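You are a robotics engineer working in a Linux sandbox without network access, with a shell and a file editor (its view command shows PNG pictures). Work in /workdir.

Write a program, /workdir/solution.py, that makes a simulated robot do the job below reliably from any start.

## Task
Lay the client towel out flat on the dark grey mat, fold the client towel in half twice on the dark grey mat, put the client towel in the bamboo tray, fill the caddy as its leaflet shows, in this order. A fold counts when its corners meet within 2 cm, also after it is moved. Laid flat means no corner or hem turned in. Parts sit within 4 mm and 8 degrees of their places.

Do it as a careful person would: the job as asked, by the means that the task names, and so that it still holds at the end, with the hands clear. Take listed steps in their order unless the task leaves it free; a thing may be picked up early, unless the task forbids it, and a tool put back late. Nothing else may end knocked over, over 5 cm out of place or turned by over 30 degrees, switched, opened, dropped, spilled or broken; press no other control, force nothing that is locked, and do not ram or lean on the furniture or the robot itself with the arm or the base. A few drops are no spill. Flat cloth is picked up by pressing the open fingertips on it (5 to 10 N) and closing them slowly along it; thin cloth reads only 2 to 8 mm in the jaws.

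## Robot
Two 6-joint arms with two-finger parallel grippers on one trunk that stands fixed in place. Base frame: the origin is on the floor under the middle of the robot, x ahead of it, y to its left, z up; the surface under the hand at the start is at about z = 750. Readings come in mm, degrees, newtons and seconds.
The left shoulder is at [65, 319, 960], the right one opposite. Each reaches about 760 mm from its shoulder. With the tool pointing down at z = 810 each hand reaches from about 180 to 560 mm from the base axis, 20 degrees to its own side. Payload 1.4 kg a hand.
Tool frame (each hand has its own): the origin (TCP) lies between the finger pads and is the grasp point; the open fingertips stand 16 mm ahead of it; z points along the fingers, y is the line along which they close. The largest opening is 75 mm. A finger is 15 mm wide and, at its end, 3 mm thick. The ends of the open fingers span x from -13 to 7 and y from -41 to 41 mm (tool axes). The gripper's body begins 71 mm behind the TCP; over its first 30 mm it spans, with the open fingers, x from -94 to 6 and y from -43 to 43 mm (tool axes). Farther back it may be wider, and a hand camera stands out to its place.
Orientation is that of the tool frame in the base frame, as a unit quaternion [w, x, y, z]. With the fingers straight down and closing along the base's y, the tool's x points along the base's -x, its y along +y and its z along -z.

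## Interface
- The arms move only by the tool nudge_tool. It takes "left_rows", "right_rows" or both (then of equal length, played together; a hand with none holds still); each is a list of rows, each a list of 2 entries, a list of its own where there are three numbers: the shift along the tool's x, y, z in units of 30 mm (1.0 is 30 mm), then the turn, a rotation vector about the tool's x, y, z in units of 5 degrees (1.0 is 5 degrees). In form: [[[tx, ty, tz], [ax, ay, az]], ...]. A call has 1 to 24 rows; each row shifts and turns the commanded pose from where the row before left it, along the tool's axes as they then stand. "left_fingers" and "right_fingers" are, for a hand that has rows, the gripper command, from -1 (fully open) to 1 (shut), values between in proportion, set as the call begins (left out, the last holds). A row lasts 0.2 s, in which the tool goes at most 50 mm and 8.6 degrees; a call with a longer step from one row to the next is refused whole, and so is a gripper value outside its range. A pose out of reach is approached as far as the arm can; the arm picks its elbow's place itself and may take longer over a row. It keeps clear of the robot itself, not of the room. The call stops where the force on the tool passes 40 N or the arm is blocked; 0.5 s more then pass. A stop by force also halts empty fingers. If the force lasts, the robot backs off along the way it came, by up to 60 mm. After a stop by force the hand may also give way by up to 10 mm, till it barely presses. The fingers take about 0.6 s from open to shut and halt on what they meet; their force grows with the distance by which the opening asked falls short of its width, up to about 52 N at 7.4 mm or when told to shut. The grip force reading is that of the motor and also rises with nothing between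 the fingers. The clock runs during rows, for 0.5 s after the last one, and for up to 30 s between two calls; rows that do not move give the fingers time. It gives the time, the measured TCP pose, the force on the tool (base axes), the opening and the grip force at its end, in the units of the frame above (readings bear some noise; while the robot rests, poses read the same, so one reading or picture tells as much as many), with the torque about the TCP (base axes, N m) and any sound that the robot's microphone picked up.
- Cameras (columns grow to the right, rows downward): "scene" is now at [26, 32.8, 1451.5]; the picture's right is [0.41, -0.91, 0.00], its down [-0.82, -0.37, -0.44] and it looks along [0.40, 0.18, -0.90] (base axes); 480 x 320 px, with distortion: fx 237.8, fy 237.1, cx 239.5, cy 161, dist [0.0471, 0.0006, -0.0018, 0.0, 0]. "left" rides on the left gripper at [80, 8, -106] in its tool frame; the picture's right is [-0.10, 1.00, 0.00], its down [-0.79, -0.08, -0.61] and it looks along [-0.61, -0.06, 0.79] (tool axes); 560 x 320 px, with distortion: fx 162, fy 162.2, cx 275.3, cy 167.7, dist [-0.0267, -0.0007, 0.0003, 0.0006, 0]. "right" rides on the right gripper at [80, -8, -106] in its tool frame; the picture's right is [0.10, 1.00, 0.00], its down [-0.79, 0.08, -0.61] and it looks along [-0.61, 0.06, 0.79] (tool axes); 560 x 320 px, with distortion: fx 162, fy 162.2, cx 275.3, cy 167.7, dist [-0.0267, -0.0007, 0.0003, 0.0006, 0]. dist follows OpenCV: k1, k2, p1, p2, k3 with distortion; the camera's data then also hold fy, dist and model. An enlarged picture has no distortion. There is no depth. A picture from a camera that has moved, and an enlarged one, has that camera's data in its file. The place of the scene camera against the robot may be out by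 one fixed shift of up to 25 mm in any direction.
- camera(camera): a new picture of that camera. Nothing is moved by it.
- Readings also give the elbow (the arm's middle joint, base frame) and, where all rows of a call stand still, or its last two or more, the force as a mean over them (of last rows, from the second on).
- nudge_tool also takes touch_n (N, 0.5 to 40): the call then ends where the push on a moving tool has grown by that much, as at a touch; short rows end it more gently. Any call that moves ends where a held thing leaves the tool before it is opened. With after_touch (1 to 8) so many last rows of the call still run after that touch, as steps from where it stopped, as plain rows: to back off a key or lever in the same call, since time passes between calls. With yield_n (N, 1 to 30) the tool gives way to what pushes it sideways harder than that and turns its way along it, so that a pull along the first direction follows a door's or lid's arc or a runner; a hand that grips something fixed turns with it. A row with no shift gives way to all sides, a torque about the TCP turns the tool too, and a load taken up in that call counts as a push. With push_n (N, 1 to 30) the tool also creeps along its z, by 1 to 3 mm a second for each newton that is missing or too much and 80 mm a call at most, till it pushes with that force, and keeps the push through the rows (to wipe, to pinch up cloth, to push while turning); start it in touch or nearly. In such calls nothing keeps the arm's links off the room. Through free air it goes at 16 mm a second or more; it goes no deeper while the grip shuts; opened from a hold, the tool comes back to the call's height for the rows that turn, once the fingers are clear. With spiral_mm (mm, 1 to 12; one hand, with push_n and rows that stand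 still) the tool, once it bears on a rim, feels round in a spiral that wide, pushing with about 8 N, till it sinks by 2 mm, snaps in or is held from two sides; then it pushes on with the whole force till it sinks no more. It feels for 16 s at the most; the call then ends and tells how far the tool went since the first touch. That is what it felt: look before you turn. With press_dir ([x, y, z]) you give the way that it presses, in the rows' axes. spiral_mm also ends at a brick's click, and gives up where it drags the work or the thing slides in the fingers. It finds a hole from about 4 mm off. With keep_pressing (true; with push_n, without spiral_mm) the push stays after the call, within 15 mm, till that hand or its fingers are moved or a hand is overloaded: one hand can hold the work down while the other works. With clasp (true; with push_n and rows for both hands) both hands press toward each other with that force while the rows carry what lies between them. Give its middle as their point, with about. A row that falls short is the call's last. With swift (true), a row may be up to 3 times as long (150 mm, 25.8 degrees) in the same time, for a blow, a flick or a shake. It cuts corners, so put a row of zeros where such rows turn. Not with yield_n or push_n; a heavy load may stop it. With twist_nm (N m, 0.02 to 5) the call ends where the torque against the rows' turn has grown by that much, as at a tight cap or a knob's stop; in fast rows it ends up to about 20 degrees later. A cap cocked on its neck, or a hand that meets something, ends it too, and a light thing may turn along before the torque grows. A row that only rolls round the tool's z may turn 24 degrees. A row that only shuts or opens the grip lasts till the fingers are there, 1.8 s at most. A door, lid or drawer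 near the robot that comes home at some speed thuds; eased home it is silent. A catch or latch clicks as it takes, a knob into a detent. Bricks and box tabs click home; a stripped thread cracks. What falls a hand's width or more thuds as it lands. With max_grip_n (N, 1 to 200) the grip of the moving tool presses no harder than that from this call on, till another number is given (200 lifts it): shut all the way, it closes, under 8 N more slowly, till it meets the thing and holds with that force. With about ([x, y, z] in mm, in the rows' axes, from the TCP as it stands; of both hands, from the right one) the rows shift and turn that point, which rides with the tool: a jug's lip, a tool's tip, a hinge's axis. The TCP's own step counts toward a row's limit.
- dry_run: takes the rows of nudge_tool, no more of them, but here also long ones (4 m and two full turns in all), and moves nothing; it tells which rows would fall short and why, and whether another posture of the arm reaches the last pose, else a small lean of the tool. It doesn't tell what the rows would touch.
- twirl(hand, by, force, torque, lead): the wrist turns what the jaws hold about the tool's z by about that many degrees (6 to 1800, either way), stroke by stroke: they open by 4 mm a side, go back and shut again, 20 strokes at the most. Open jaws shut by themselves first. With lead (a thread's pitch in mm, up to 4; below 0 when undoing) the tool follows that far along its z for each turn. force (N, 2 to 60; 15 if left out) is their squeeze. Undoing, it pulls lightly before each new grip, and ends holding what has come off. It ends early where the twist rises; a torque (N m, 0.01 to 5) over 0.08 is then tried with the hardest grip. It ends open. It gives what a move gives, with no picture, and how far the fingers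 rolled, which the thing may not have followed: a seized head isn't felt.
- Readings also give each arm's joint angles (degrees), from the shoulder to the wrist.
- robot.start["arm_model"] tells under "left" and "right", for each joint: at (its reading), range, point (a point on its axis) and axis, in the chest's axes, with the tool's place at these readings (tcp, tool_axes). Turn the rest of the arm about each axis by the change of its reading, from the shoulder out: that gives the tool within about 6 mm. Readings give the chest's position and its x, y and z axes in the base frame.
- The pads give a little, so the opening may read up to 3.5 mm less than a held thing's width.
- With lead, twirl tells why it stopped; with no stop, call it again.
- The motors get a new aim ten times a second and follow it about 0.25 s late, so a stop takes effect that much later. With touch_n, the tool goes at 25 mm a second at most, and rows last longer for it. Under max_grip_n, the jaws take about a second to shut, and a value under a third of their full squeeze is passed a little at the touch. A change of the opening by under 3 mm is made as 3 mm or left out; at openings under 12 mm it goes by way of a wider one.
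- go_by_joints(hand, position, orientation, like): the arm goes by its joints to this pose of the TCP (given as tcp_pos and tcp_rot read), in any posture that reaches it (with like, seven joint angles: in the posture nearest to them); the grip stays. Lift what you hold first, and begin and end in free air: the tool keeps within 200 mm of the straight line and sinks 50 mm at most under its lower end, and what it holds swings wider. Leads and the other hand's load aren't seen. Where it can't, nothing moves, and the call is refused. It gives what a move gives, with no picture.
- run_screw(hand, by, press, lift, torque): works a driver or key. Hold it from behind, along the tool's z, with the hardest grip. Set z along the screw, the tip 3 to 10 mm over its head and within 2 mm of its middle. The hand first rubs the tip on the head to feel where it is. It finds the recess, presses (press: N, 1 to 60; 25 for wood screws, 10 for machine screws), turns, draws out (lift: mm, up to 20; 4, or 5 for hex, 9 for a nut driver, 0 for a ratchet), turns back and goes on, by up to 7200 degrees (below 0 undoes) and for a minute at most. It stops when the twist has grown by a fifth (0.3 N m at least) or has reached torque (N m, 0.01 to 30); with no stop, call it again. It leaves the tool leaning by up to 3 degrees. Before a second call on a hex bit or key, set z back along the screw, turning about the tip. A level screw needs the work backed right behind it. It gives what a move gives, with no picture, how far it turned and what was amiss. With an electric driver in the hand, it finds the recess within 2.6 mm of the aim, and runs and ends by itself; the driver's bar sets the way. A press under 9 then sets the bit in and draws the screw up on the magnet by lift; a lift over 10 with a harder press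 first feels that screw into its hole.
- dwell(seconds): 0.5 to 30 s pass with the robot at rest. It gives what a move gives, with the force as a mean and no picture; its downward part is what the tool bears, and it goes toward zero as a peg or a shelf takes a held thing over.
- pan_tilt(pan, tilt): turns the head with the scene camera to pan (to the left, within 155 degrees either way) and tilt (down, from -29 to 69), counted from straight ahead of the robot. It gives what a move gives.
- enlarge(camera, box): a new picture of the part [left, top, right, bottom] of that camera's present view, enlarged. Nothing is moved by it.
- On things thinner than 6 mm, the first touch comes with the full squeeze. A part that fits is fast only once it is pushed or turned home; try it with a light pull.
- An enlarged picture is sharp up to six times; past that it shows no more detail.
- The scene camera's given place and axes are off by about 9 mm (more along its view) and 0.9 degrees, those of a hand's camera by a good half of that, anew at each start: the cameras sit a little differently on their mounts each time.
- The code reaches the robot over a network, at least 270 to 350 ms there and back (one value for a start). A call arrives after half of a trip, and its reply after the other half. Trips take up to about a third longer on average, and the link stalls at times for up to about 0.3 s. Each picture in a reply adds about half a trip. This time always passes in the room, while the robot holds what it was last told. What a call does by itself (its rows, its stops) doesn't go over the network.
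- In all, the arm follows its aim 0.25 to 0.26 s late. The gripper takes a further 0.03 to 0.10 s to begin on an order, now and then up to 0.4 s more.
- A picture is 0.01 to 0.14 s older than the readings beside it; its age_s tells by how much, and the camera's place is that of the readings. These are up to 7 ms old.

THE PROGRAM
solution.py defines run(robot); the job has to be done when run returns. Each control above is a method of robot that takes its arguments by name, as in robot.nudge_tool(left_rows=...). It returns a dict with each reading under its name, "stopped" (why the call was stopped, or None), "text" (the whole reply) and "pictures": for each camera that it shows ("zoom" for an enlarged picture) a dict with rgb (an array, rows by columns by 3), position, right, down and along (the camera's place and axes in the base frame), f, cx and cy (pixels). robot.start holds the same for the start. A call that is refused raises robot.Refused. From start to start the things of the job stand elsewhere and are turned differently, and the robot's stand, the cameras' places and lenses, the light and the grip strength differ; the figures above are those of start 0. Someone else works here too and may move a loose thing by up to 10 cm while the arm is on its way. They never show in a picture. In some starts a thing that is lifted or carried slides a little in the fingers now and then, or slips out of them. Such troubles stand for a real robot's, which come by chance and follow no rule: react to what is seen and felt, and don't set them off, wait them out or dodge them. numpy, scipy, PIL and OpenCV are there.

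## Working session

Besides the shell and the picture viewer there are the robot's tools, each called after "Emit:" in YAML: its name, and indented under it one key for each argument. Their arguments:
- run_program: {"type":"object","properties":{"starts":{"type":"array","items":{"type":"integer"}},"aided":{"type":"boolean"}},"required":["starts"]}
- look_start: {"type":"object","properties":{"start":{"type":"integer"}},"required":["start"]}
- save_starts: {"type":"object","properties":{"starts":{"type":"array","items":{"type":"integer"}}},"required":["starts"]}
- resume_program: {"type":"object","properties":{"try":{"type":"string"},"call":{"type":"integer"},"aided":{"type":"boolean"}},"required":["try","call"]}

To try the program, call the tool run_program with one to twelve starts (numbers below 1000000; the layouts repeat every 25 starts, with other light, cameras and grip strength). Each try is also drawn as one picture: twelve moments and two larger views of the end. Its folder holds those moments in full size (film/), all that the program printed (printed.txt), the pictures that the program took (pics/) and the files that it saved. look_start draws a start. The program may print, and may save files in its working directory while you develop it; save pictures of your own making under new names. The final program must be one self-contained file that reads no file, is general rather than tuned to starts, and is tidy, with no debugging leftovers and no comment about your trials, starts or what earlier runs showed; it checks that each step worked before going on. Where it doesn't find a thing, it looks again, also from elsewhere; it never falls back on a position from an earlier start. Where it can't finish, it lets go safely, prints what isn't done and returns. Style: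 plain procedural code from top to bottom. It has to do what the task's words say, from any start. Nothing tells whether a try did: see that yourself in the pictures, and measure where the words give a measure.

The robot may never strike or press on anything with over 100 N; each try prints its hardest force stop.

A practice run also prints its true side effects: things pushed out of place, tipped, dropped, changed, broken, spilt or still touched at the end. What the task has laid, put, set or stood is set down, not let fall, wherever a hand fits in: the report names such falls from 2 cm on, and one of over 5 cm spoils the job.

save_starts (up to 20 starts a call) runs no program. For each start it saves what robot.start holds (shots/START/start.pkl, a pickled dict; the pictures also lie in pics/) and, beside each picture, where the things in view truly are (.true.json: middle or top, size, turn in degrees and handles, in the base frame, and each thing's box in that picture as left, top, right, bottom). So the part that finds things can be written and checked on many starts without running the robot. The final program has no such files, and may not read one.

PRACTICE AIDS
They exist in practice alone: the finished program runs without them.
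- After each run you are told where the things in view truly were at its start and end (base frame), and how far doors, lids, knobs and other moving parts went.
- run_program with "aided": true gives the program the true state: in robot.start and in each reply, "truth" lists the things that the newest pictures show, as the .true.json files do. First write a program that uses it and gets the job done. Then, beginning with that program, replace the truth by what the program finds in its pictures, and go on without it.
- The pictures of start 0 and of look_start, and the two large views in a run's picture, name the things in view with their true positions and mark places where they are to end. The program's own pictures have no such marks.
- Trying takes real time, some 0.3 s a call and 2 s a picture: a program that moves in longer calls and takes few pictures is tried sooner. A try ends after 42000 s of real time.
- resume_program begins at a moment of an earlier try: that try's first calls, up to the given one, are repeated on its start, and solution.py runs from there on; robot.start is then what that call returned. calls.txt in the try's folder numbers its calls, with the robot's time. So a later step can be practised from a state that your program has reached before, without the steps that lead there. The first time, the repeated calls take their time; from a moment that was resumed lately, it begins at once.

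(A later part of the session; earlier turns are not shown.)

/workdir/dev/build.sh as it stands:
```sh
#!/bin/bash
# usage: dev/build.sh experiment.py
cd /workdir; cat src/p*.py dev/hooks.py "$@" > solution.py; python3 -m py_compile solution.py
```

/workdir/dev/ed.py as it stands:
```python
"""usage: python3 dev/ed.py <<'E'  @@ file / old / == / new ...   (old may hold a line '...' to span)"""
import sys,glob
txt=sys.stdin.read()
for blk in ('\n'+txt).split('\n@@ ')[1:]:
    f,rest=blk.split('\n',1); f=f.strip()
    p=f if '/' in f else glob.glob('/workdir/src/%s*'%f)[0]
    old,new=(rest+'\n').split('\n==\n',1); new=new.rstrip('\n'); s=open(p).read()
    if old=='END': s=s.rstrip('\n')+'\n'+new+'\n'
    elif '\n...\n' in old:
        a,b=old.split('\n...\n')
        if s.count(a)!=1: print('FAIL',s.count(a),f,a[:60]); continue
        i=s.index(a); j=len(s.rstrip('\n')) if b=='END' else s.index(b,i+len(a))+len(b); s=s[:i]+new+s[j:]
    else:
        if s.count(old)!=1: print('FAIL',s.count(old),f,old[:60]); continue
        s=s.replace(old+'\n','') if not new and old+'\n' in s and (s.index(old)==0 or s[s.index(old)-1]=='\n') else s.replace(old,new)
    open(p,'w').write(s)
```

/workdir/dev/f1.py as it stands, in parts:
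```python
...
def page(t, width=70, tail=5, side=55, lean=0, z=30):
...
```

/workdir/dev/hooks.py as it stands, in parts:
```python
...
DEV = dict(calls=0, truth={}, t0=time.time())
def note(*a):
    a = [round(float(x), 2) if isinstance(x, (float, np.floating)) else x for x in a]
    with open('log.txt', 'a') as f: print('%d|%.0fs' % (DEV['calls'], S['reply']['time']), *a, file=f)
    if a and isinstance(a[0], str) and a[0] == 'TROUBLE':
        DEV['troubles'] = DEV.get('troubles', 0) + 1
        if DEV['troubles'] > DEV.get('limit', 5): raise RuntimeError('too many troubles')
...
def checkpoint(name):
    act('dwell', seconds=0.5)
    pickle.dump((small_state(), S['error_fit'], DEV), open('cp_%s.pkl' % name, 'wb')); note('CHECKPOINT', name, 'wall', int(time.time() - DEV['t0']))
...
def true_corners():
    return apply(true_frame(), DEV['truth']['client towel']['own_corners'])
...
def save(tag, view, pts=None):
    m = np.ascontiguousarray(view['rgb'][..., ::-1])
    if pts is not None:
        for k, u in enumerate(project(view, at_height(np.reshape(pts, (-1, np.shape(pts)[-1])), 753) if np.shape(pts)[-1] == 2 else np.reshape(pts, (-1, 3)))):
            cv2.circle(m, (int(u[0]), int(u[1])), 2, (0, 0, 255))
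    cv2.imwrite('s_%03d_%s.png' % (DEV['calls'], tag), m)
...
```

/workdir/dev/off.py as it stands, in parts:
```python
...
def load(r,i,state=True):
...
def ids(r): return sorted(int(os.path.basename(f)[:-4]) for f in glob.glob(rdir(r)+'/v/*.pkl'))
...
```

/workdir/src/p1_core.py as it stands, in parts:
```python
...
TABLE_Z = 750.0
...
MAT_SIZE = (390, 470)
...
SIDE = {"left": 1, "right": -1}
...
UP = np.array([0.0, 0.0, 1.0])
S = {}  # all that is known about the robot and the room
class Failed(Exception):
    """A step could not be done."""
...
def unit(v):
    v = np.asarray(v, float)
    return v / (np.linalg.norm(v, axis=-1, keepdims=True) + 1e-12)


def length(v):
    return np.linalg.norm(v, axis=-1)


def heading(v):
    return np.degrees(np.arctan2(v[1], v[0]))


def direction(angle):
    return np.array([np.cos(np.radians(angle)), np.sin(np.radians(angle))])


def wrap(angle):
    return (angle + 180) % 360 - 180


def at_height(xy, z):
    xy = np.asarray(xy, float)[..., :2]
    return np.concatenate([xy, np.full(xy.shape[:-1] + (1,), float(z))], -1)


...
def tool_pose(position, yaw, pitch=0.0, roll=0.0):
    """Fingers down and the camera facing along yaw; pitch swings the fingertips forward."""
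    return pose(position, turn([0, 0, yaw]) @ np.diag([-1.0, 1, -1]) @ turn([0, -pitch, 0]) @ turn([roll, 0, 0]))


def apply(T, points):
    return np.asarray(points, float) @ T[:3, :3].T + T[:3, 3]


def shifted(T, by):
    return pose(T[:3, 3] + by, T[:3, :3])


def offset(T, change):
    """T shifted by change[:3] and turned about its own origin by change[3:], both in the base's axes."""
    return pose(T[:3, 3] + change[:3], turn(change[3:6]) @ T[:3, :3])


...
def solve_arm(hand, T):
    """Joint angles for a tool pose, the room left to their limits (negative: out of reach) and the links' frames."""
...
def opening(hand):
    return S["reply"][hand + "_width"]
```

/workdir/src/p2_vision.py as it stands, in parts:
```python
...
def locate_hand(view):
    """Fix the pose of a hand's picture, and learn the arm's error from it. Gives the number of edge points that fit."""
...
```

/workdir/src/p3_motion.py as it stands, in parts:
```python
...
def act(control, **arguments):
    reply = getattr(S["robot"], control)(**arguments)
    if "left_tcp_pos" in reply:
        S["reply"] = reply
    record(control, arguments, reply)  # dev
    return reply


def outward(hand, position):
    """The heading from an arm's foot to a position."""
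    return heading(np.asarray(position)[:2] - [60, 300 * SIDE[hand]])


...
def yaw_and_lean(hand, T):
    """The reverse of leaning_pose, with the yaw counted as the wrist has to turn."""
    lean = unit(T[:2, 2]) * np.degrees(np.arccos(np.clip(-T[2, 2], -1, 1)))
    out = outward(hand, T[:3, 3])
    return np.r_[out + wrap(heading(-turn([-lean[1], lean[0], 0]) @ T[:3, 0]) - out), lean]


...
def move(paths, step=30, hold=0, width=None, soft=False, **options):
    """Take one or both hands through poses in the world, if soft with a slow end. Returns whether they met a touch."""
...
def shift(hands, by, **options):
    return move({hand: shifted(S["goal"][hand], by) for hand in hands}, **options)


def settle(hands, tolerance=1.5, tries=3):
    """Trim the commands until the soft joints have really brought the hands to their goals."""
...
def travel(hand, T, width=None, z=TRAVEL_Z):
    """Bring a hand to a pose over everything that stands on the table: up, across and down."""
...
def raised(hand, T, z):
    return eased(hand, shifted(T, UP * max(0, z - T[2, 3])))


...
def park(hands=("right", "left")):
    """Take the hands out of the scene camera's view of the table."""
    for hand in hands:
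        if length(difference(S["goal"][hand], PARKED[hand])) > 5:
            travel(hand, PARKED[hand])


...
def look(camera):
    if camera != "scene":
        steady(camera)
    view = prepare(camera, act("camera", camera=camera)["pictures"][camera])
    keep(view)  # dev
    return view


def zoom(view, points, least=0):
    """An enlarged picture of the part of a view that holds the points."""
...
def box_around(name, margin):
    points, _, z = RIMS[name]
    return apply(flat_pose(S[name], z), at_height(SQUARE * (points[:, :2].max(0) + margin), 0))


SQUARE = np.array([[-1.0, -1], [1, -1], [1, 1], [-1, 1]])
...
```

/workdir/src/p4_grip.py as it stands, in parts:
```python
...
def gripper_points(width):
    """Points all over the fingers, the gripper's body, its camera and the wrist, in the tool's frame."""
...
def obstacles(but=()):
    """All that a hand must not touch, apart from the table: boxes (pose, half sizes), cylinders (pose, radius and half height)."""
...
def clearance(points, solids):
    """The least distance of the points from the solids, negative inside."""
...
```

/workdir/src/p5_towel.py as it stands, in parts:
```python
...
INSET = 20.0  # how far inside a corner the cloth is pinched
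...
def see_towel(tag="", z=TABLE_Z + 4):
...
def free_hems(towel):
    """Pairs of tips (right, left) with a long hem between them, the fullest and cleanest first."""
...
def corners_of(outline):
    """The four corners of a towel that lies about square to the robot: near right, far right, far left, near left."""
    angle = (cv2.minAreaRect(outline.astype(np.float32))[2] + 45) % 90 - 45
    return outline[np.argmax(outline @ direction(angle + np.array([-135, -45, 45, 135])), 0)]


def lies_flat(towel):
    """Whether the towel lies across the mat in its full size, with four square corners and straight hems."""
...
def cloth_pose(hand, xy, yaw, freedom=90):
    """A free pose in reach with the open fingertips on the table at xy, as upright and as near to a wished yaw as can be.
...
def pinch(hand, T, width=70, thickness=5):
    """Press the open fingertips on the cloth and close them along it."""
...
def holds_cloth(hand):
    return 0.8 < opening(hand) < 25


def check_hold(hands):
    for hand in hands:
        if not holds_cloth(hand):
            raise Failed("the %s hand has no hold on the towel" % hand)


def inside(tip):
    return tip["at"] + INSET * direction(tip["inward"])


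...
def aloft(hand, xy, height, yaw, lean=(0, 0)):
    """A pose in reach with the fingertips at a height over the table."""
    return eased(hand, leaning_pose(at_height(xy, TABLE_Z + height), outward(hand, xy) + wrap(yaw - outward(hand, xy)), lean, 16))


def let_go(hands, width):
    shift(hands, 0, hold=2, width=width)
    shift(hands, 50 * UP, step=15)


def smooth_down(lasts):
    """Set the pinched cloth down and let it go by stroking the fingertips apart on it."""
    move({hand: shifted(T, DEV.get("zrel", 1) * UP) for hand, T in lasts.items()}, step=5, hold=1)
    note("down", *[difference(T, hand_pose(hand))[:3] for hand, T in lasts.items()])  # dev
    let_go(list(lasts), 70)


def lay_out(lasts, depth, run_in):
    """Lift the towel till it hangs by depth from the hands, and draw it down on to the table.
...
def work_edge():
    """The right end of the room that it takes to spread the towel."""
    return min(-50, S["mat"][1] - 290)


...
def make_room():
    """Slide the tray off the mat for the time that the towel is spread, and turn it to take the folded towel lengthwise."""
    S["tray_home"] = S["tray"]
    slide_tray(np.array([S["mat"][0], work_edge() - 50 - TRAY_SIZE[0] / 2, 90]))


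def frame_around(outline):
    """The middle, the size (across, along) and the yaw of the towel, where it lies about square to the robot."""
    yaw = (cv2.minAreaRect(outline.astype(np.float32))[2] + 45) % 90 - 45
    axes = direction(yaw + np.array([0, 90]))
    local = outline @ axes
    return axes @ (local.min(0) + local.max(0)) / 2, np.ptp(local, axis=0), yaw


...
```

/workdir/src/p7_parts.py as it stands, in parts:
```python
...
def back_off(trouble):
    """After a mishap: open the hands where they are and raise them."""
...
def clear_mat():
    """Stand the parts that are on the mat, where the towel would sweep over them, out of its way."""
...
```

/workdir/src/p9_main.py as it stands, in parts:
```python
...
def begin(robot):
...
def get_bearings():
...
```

View /workdir/my/a.png

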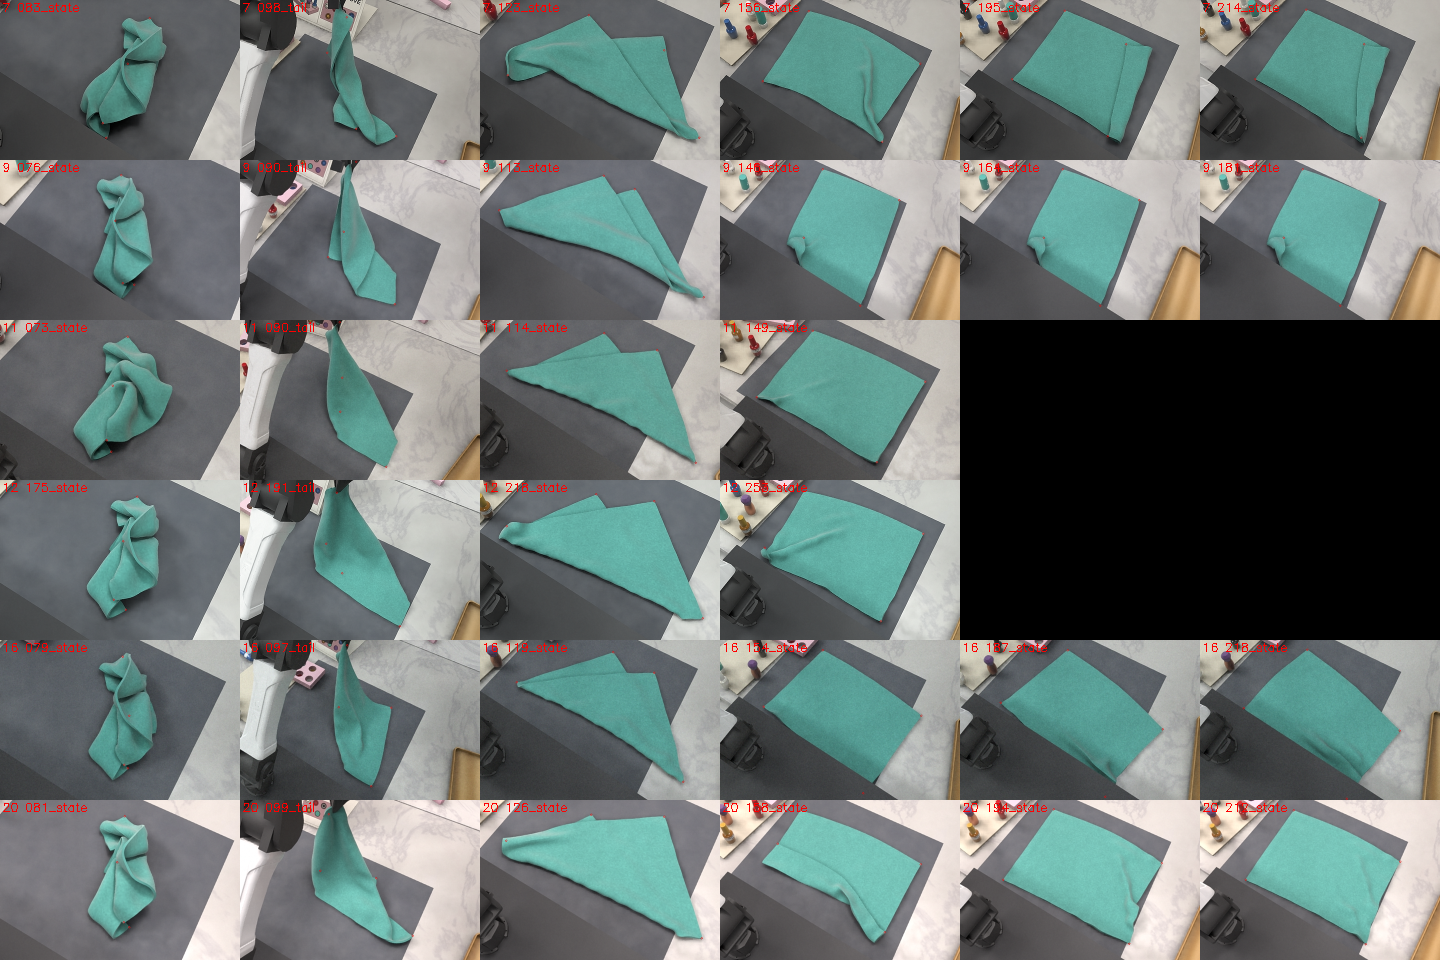

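```bash
cd /workdir && cp src/p5_towel.py dev/p5_old.txt && python3 dev/ed.py <<'E'
@@ p5
TOWEL_SIZE = np.array([285.0, 390.0])
==
TOWEL_SIZE = np.array([288.0, 392.0])
@@ p5
            more, last = (0, None) if end is None else cloth_pose(hand, end, yaw_and_lean(hand, first)[0] + rotation, 180)
==
            more, last = (0, None) if end is None else cloth_pose(hand, end, yaw_and_lean(hand, first)[0] + rotation, 180)
@@ p5
    tip, points, solids, out = at_height(xy, TABLE_Z), gripper_points(70), obstacles(), outward(hand, xy)
==
    tip, points, solids, out = at_height(xy, TABLE_Z), gripper_points(70), obstacles(), outward(hand, xy)
    yaw = out + wrap(yaw - out)
@@ p5
def plan_pinch(hand, start, yaw, end, rotation):
==
def plan_pinch(hand, start, yaw, end=None, rotation=0, freedom=90):
@@ p5
    for wish in outward(hand, start) + wrap(yaw + np.array([0, 180]) - outward(hand, start)):
        cost, first = cloth_pose(hand, start, wish)
==
    for wish in (yaw, yaw + 180):
        cost, first = cloth_pose(hand, start, wish, freedom)
@@ p5
yaw_and_lean(hand, first)[0] + rotation, 180)
==
yaw_and_lean(hand, first)[0] + rotation, 2 * freedom)
@@ p5
        if all(solve_arm(hand, offset(shifted(T, z * UP), -error))[1] > 6 for z in (-10, 60)) and clearance(apply(T, points), solids) > 6:
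==
        if (T[0, 3] - error[0] > 172 + 57 * abs(direction(angle)[1]) and clearance(apply(T, points), solids) > 6
                and all(solve_arm(hand, offset(shifted(T, z * UP), -error))[1] > 6 for z in (-10, 60))):
@@ p5
def take_hem(tips, ends, side):
...
def fingertips(hand):
==
def take_both(points, yaws, ends, width=70, freedom=90):
    """Pinch the towel with the right and the left hand. Gives the poses in which to let it go at the ends."""
    rotation = wrap(heading(ends[1] - ends[0]) - heading(points[1] - points[0]))
    plans = {hand: plan_pinch(hand, *place, rotation, freedom) for hand, *place in zip(("right", "left"), points, yaws, ends)}
    for hand in plans:
        note("plan", hand, rotation, yaw_and_lean(hand, plans[hand][0]), yaw_and_lean(hand, plans[hand][1]))  # dev
        pinch(hand, plans[hand][0], width)
    return {hand: plans[hand][1] for hand in plans}


def fingertips(hand):
@@ p5
def spread_by_diagonal(towel):
...
def slide_tray(place):
==
def across_mat(x, inset, span):
    """Where the right and the left hand hold the towel when it lies across the mat, clear of the caddy."""
    y = S["mat"][1] - MAT_SIZE[1] / 2
    y = np.clip(box_around("caddy", 0)[:, 1].min() - TOWEL_SIZE[1] - 15, y + 5, y + 20)
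    return np.array([[0, 0], [0, span]]) + [S["mat"][0] + x, y + inset]


def spread_by_diagonal(towel, attempt):
    """Hang the towel from one corner, take the lowest corner too and lay it down as a triangle, where a whole hem lies free."""
    middle, y, way = towel["outline"].mean(0), work_edge(), direction(60)
    tips = [tip for tip in towel["tips"] if cloth_pose("left", inside(tip), tip["inward"], 180)[1] is not None]
    if not tips:
        raise Failed("no corner of the towel is in reach")
    tips.sort(key=lambda tip: tip["angle"] - length(tip["at"] - middle) - tip["at"] @ [.5, .15])
    tip = tips[attempt // 2 % len(tips)]
    first, left = plan_pinch("left", inside(tip), tip["inward"], (S["stand"] + 270, y + 455), -85 - tip["inward"])
    pinch("left", first)
    yaw, foot = yaw_and_lean("left", first)[0], np.array([305, y + 30])
    over = np.clip(middle + [60, 0], [330, 0], [480, S["mat"][1]])
    trailing = np.clip(yaw_and_lean("left", left)[0] - 30, -110, 65)
    move({"left": [raised("left", S["goal"]["left"], TABLE_Z + 80), aloft("left", over, 300, yaw), aloft("left", over, 510, yaw)]}, step=25)
    check_hold(["left"])
    move({"left": aloft("left", foot, 510, trailing)}, step=15, hold=5)
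    move({"left": [aloft("left", foot + far * way, height, trailing) for far, height in ((0, 460), (220, 300), (390, 220))]}, step=20, hold=2)
    check_hold(["left"])
    tip = min(see_towel("tail")["tips"], key=lambda tip: tip["at"] @ way)
    first, right = plan_pinch("right", inside(tip), tip["inward"], (S["stand"] + 300, y + 10), 95 - tip["inward"])
    pinch("right", first)
    lay_out({"right": right, "left": left}, 225, (250, 0))
    smooth_down({"right": right, "left": left})


def spread_by_hem(right, left, away):
    """Take the towel by the two ends of a long hem and lay it out across the mat, away from the robot or towards it."""
    span = min(length(inside(left) - inside(right)) + 15, TOWEL_SIZE[1] - 1.6 * INSET)
    lasts = take_both([inside(right), inside(left)], [right["inward"], left["inward"]], across_mat(140 if away else -135, 0.7 * INSET, span))
    lay_out(lasts, 265, (-305 if away else 315, 0))
    smooth_down(lasts)


def put_towel_down(trouble):
    """After a mishap: lay down on the mat what the hands still hold of the towel."""
    hands = [hand for hand in SIDE if holds_cloth(hand) and fingertips(hand)[2] > TABLE_Z + 40]
    if hands:
        height = min(fingertips(hand)[2] for hand in hands) - TABLE_Z
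        rows = {"right": work_edge() + 130, "left": work_edge() + 330}
        move({hand: [aloft(hand, (x, rows[hand]), z, 20) for x, z in ((400, min(height, 350)), (280, 25))] for hand in hands}, step=16)
    back_off(trouble)


def spread_towel():
    """Lay the towel out flat on the mat. Gives the middles of its short hems."""
    hem_tries, mishaps, away = 0, 0, False
    for _ in range(16):
        park()
        towel = see_towel("state")
        if lies_flat(towel):
            corners = corners_of(towel["outline"])
            smooth, held = (corners[[0, 3]], corners[[1, 2]])[::1 if away else -1]
            return smooth + 145 * unit(held - smooth)
        hems = free_hems(towel) if towel["share"] > (0.7 if hem_tries else 0.35) and hem_tries < 4 else []
        note("hems", [(round(s, 2), a["at"].round(), b["at"].round()) for s, a, b in hems[:3]])  # dev
        hem_tries = hem_tries + 1 if hems and hems[0][0] > 0.3 else 0
        try:
            if hem_tries:
                _, right, left = hems[0]
                away = (towel["outline"].mean(0) - right["at"]) @ direction(heading(left["at"] - right["at"]) + 90) > 0
                spread_by_hem(right, left, away)
            else:
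                spread_by_diagonal(towel, mishaps)
        except Failed as trouble:
            hem_tries, mishaps = 2 * hem_tries, mishaps + 1
            put_towel_down(trouble)
    raise Failed("the towel does not lie flat")


def fold_lengthwise(middles):
    """Lift the towel by the middles of its short hems, so that its halves hang together, and lay it down open side first."""
    along = unit(middles[1] - middles[0])
    points = middles + 22 * np.array([along, -along])
    yaws = [heading(along) + DEV.get("skew", 0)] * 2
    lasts = take_both(points, yaws, across_mat(50, 22, length(points[1] - points[0])), 60, 0)
    lay_out(lasts, 130, (-210, 0))
    let_go(list(lasts), 50)


def end_of(towel, sign, aside):
    """A point on the right (sign -1) or left (1) end of the folded towel, some way in from its open side; and its yaw."""
    outline = towel["outline"]
    corner = outline[np.argmax(outline @ [-1, sign])]
    edge = outline[(abs(outline[:, 0] - corner[0]) < 25) & (abs(sign * (corner[1] - outline[:, 1]) - 70) < 50)]
    slope, base = np.polyfit(edge[:, 1], edge[:, 0], 1)
    yaw = -np.degrees(np.arctan(slope))
    axes = direction(yaw + np.array([0, 90]))
    local, depth = outline @ axes, base * axes[0, 0] + aside
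    return axes @ [depth, sign * (sign * local[abs(local[:, 0] - depth + 15) < 25, 1]).max()], yaw


def fold_crosswise(strip):
    """Pinch the strip's left end and turn it over on to the right end like a page."""
    aside, over = DEV.get("aside", 55), DEV.get("over", 0)
    start, yaw = end_of(strip, 1, aside)
    way = direction(yaw - 90)
    pinch("left", aloft("left", start + 40 * way, 0, yaw))
    gaps("f2pinched")  # dev
    move({"left": [aloft("left", start + far * way, height, yaw) for far, height in ((45, 40), (85, 100), (150, 122))]}, step=14)
    check_hold(["left"])
    end, yaw = end_of(see_towel("mid", TABLE_Z + 7), -1, aside)
    note("ENDS", start, end, yaw, "w", opening("left"))  # dev
    way = direction(yaw - 90)
    move({"left": [aloft("left", end + (over - short) * way, height, yaw) for short, height in ((195, 122), (135, 95), (95, 58), (80, 30))]}, step=14, soft=True)
    settle(["left"], 2)
    check_hold(["left"])
    gaps("f2laid")  # dev
    shift(["left"], at_height(32 * way, 0), step=11, width=75, hold=2)
    shift(["left"], at_height(53 * way, 4), step=8)


def slide_tray(place):
@@ p5
def slide_stack(towel, xy):
...
END
==
def load_tray(stack):
    """Pinch all the layers together next to their corners, draw the folded towel over the tray's rim and set it down there."""
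    start, yaw = end_of(stack, -1, DEV.get("caside", 68))
    tail = DEV.get("tail", 48)
    pinch("right", plan_pinch("right", start + tail * direction(yaw + 90), yaw, freedom=0)[0], 75, 20)
    hv("c1", "right"); gaps("cpinched")  # dev
    start, end = fingertips("right")[:2], S["tray"][:2] - [0, 100 - tail]
    if DEV.get("hang"):
        path = ((start, 60), (start + [0, 60], 160), (end + [0, 150], 160), (end + [0, 140], 135), (end + [0, 70], 90), (end + [0, 20], 45), (end, 20))
    else:
        path = ((start - [0, 30], 55), (end + [0, 25], 55), (end, 20))
    move({"right": [aloft("right", xy, height, 0) for xy, height in path]}, step=12, soft=True)
    settle(["right"], 2)
    hv("c2", "right"); gaps("carried"); note("w", opening("right"))  # dev
    check_hold(["right"])
    let_go(["right"], 75)


def shake_out(towel):
    """Lift a badly folded or stray towel by its top layer, so that it falls open, and lay it on the mat."""
    middle = towel["outline"].mean(0)
    hand = "right" if middle[1] < 60 else "left"
    spot = (middle + corners_of(towel["outline"])[0]) / 2
    pinch(hand, aloft(hand, spot, 0, outward(hand, spot)), 40, 25)
    y = work_edge() + 170 + 70 * SIDE[hand]
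    path = ((spot, 120), (spot, 420), ((420, y), 420), ((400, y + 50), 300), ((280, y), 20))
    move({hand: [aloft(hand, xy, height, outward(hand, xy)) for xy, height in path]}, step=20)
    let_go([hand], 50)
E
cat > dev/g1.py <<'E'

def gaps(tag):
    act('camera', camera='scene'); C = true_corners()
    if 'order' in DEV:
        C = C[DEV['order']]  # layers 1..4
        note('GAPS', tag, C[0].round(), (C[1] - C[0])[:2].round(), (C[2] - C[3])[:2].round(), (C[3] - C[0])[:2].round(), 'z', C[:, 2] - 750, 'max', max(length((a - b)[:2]) for a in C for b in C).round())
def hv(tag, *hands):
    for h in hands: save(tag + h, look(h))
def close_ups(tag, t, z):
    c = corners_of(t['outline'])[0] + 20; box = at_height(c + 55 * SQUARE, z)
    save(tag + 's', zoom(look('scene'), box)); note('FRAME', tag, *frame_around(t['outline']))
    travel('right', aloft('right', c - 25, 75, 45), width=75); v = look('right'); locate_hand(v); save(tag + 'h', zoom(v, box)); park()
def cycle(k):
    m = spread_towel(); C = true_corners()[:, :2]
    nr, fr, fl, nl = np.argmax(C @ direction(np.array([-135, -45, 45, 135])), 0); DEV['order'] = [fr, nr, nl, fl]
    note('MID', m.ravel(), (m - [(C[nr] + C[fr]) / 2, (C[nl] + C[fl]) / 2]).ravel()); checkpoint('flat%d' % k)
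    fold_lengthwise(m); park(); t = see_towel('fold1', 757); gaps('fold1'); note('FRAME fold1', *frame_around(t['outline'])); checkpoint('strip%d' % k)
    fold_crosswise(t); park(); t = see_towel('fold2', 762); gaps('fold2'); close_ups('k2', t, 765); checkpoint('stack%d' % k)
    load_tray(t); travel('right', tool_pose([200, -600, 980], -50)); act('pan_tilt', pan=-10, tilt=60); t = see_towel('tray', 766); gaps('tray'); close_ups('k3', t, 768)
    shake_out(t); act('pan_tilt', pan=32, tilt=56)
def run(robot):
    begin(robot); DEV.update(limit=6); rng = np.random.default_rng(int(abs(robot.start['right_ft_force'][0]) * 1e4 + robot.start['pictures']['scene']['rgb'].sum()))
    try:
        get_bearings(); clear_mat(); make_room()
        for k in range(1):
            P = dict(skew=int(rng.choice([-8, 0])), hang=int(rng.integers(2)), aside=int(rng.choice([55, 68]))); DEV.update(P); note('PARAMS', P)
            try: cycle(k)
            except Failed as e: put_towel_down(e)
        park(); see_towel('state')
    except Exception:
        note(traceback.format_exc()[-600:])
E
dev/build.sh dev/g1.py; grep -n "pan_tilt" -r src | cut -c1-160; sed -n '/^def find_parts/,/^def [a-z_]*(.*END/p' src/p6_sight.py | head -70
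```

```text
src/p3_motion.py:229:        act("pan_tilt", pan=pan, tilt=tilt)
def find_parts():
    """Find the caddy and all its parts with the scene camera; doubtful matches get a closer look."""
    park()
    view, y = look("scene"), S["mat"][1]
    find_again(view, "caddy")
    S["board"] = search_flat(view, "board", range(-60, 61, 2), 3, 6)[0]
    close = zoom(view, [box_around("caddy", 10) + z * UP for z in (0, 70)])
    S["parts"] = {name: hole_pose(name) for name in PARTS if sits_in_hole(close, name)}
    S["placed"] = set(S["parts"])
    if len(S["placed"]) == len(PARTS):
        return
    areas = [grid((x, y + left), (x + 225, y + left + 250), 3) for x in (170, 385) for left in (-130, 110, 350)]
    tiles = [zoom(view, [at_height(places, z) for z in (TABLE_Z - 30, TABLE_Z + 110)]) for places in areas]
    for name in [name for name in reversed(PARTS) if name not in S["placed"]]:
        matches = [(score, T) for tile, places in zip(tiles, areas) for score, T in search_part(tile, name, places)
                   if clearance(part_points(name, T), obstacles(["towel", "board"])) > -5]
        matches.sort(key=lambda match: -match[0])
        matches = [match for match in matches[:6] if match[0] > (0.7 if name == "base coat" else 0.85) * matches[0][0]]
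        note("   rough", name, [(round(s, 2), T[:2, 3].round()) for s, T in matches])  # dev
        if any(length(T[:3, 3] - matches[0][1][:3, 3]) > 5 for _, T in matches):
            matches = [fit_part(zoom(view, part_points(name, T)), name, T) for _, T in matches]
            note("   close", [round(s, 2) for s, T in matches])  # dev
        score, T = best_of(matches)
        if score > 0.33:
            S["parts"][name] = T
            tp("found", name, T, score)  # dev


def sight_part(name, T):
    """Look for a part near the pose T with the left hand's camera."""
    view = look("left")
    locate_hand(view)
    view = zoom(view, part_points(name, T, 22))
    middle = apply(T, UP * height_of(name) / 2)[:2]
    score, T = best_of([fit_part(view, name, T)] + search_part(view, name, grid(middle - 24, middle + 25, 3)))
    tp("sighted", name, T, score); save_part("sight", view, name, T)  # dev
    return T if score > (0.48 if name == "base coat" else 0.36) else None
```

```bash
cd /workdir && python3 dev/ed.py <<'E'
@@ p5
    origin = np.array([120, -400])
    ground = at_height(np.stack(np.meshgrid(np.arange(600), np.arange(1050), indexing="ij"), -1) + origin, z)
==
    origin = np.array([120, -520])
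    ground = at_height(np.stack(np.meshgrid(np.arange(600), np.arange(1200), indexing="ij"), -1) + origin, z)
@@ p5
def see_towel(tag="", z=TABLE_Z + 4):
    view = look("scene")
==
def see_towel(tag="", z=TABLE_Z + 4, camera="scene"):
    view = look(camera)
@@ dev/g1.py
    load_tray(t); travel('right', tool_pose([200, -600, 980], -50)); act('pan_tilt', pan=-10, tilt=60); t = see_towel('tray', 766); gaps('tray'); close_ups('k3', t, 768)
    shake_out(t); act('pan_tilt', pan=32, tilt=56)
==
    load_tray(t); travel('right', tool_pose(at_height(S['tray'], 950), 0)); t = see_towel('tray', 766, 'right'); gaps('tray'); note('TRAY', S['tray']); close_ups('k3', t, 768)
    shake_out(t)
@@ dev/g1.py
    save(tag + 's', zoom(look('scene'), box)); note(
==
    if tag == 'k2': save(tag + 's', zoom(look('scene'), box))
    note(
E
dev/build.sh dev/g1.py; cat > /tmp/t.py <<'E'
exec(open('/workdir/dev/off.py').read())
for r in ('28_14','28_1','28_10','28_3','28_5'):
    v=load(r,ids(r)[-1]); S.setdefault('heap',None)
    print(r,S['mat'],S['stand'],S['caddy'])
    for x,ins,yaws,fr in ((140,14,(-45,45),180),(-135,14,(45,-45),180),(50,22,(90,90),0),(50,22,(-90,-90),0),(-10,22,(90,90),0),(-10,22,(82,82),0),(20,22,(82,82),0)):
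        E=across_mat(x,ins,392-2*ins)
        out=[]
        for h,e,y in zip(('right','left'),E,yaws):
            c,T=cloth_pose(h,e,y,fr); out.append((e.round(),None if T is None else yaw_and_lean(h,T).round()))
        print('  ',x,out)
E
python3 /tmp/t.py
```

```text
28_14 [381. 286.   1.] 2.126319388602716 [449.1 637.  -89. ]
   140 [(array([521.,  85.]), array([-5., 40., -3.])), (array([521., 449.]), array([45.,  4.,  4.]))]
   -135 [(array([246.,  85.]), array([55., -3., -4.])), (array([246., 449.]), array([-45.,   0.,   0.]))]
   50 [(array([431.,  93.]), array([90.,  0., 25.])), (array([431., 441.]), array([90.,  0.,  0.]))]
   50 [(array([431.,  93.]), None), (array([431., 441.]), array([-90.,   0.,   0.]))]
   -10 [(array([371.,  93.]), array([90., -0., 10.])), (array([371., 441.]), array([90.,  0.,  0.]))]
   -10 [(array([371.,  93.]), array([82.,  1., 10.])), (array([371., 441.]), array([82.,  0.,  0.]))]
   20 [(array([401.,  93.]), array([82.,  2., 15.])), (array([401., 441.]), array([82.,  0.,  0.]))]
28_1 [354. 244.   1.] -18.715796958835536 [472.1 527.3  99.2]
   140 [(array([494.,  36.]), array([-15.,  39., -10.])), (array([494., 400.]), array([95., -0.,  5.]))]
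   -135 [(array([219.,  36.]), array([65.,  0.,  0.])), (array([219., 400.]), array([-45.,   0.,   0.]))]
   50 [(array([404.,  44.]), array([90.,  0., 15.])), (array([404., 392.]), array([90.,  0.,  0.]))]
   50 [(array([404.,  44.]), None), (array([404., 392.]), array([-90.,   0.,   0.]))]
   -10 [(array([344.,  44.]), array([90.,  0.,  0.])), (array([344., 392.]), array([90.,  0.,  0.]))]
   -10 [(array([344.,  44.]), array([82.,  0.,  0.])), (array([344., 392.]), array([82.,  0.,  0.]))]
   20 [(array([374.,  44.]), array([82.,  1.,  5.])), (array([374., 392.]), array([82.,  0.,  0.]))]
28_10 [387. 265.  -1.] 1.390366780016961 [472.3 547.5  86.4]
   140 [(array([527.,  60.]), array([-15.,  34.,  -9.])), (array([527., 424.]), array([95., -0.,  5.]))]
   -135 [(array([252.,  60.]), array([55.,  0.,  0.])), (array([252., 424.]), array([-45.,   0.,   0.]))]
   50 [(array([437.,  68.]), array([90.,  0., 15.])), (array([437., 416.]), array([90.,  0.,  0.]))]
   50 [(array([437.,  68.]), None), (array([437., 416.]), array([-90.,   0.,   0.]))]
   -10 [(array([377.,  68.]), array([90.,  0.,  0.])), (array([377., 416.]), array([90.,  0.,  0.]))]
   -10 [(array([377.,  68.]), array([82.,  0.,  0.])), (array([377., 416.]), array([82.,  0.,  0.]))]
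   20 [(array([407.,  68.]), array([82.,  1.,  5.])), (array([407., 416.]), array([82.,  0.,  0.]))]
28_3 [378. 307.  -1.] -8.107575516044037 [470.6 681.   -8.2]
   140 [(array([518., 106.]), array([-15.,  43., -12.])), (array([518., 470.]), array([45.,  4.,  4.]))]
   -135 [(array([243., 106.]), array([55.,  0.,  0.])), (array([243., 470.]), array([-45.,   0.,   0.]))]
   50 [(array([428., 114.]), array([90., -0., 25.])), (array([428., 462.]), array([90.,  0.,  0.]))]
   50 [(array([428., 114.]), None), (array([428., 462.]), array([-90.,   0.,   0.]))]
   -10 [(array([368., 114.]), array([90.,  0., 10.])), (array([368., 462.]), array([90.,  0.,  0.]))]
   -10 [(array([368., 114.]), array([82.,  1., 10.])), (array([368., 462.]), array([82.,  0.,  0.]))]
   20 [(array([398., 114.]), array([82.,  3., 20.])), (array([398., 462.]), array([82.,  0.,  0.]))]
28_5 [360. 244.   0.] -17.870880106994687 [443.5 677.7   7.5]
   140 [(array([500.,  43.]), array([-15.,  34.,  -9.])), (array([500., 407.]), array([45.,  4.,  4.]))]
   -135 [(array([225.,  43.]), array([45., -7., -7.])), (array([225., 407.]), array([-45.,   0.,   0.]))]
   50 [(array([410.,  51.]), array([90.,  0., 10.])), (array([410., 399.]), array([90.,  0.,  0.]))]
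   50 [(array([410.,  51.]), None), (array([410., 399.]), array([-90.,   0.,   0.]))]
   -10 [(array([350.,  51.]), array([90.,  0.,  0.])), (array([350., 399.]), array([90.,  0.,  0.]))]
   -10 [(array([350.,  51.]), array([82.,  0.,  0.])), (array([350., 399.]), array([82.,  0.,  0.]))]
   20 [(array([380.,  51.]), array([82.,  1.,  5.])), (array([380., 399.]), array([82.,  0.,  0.]))]
```

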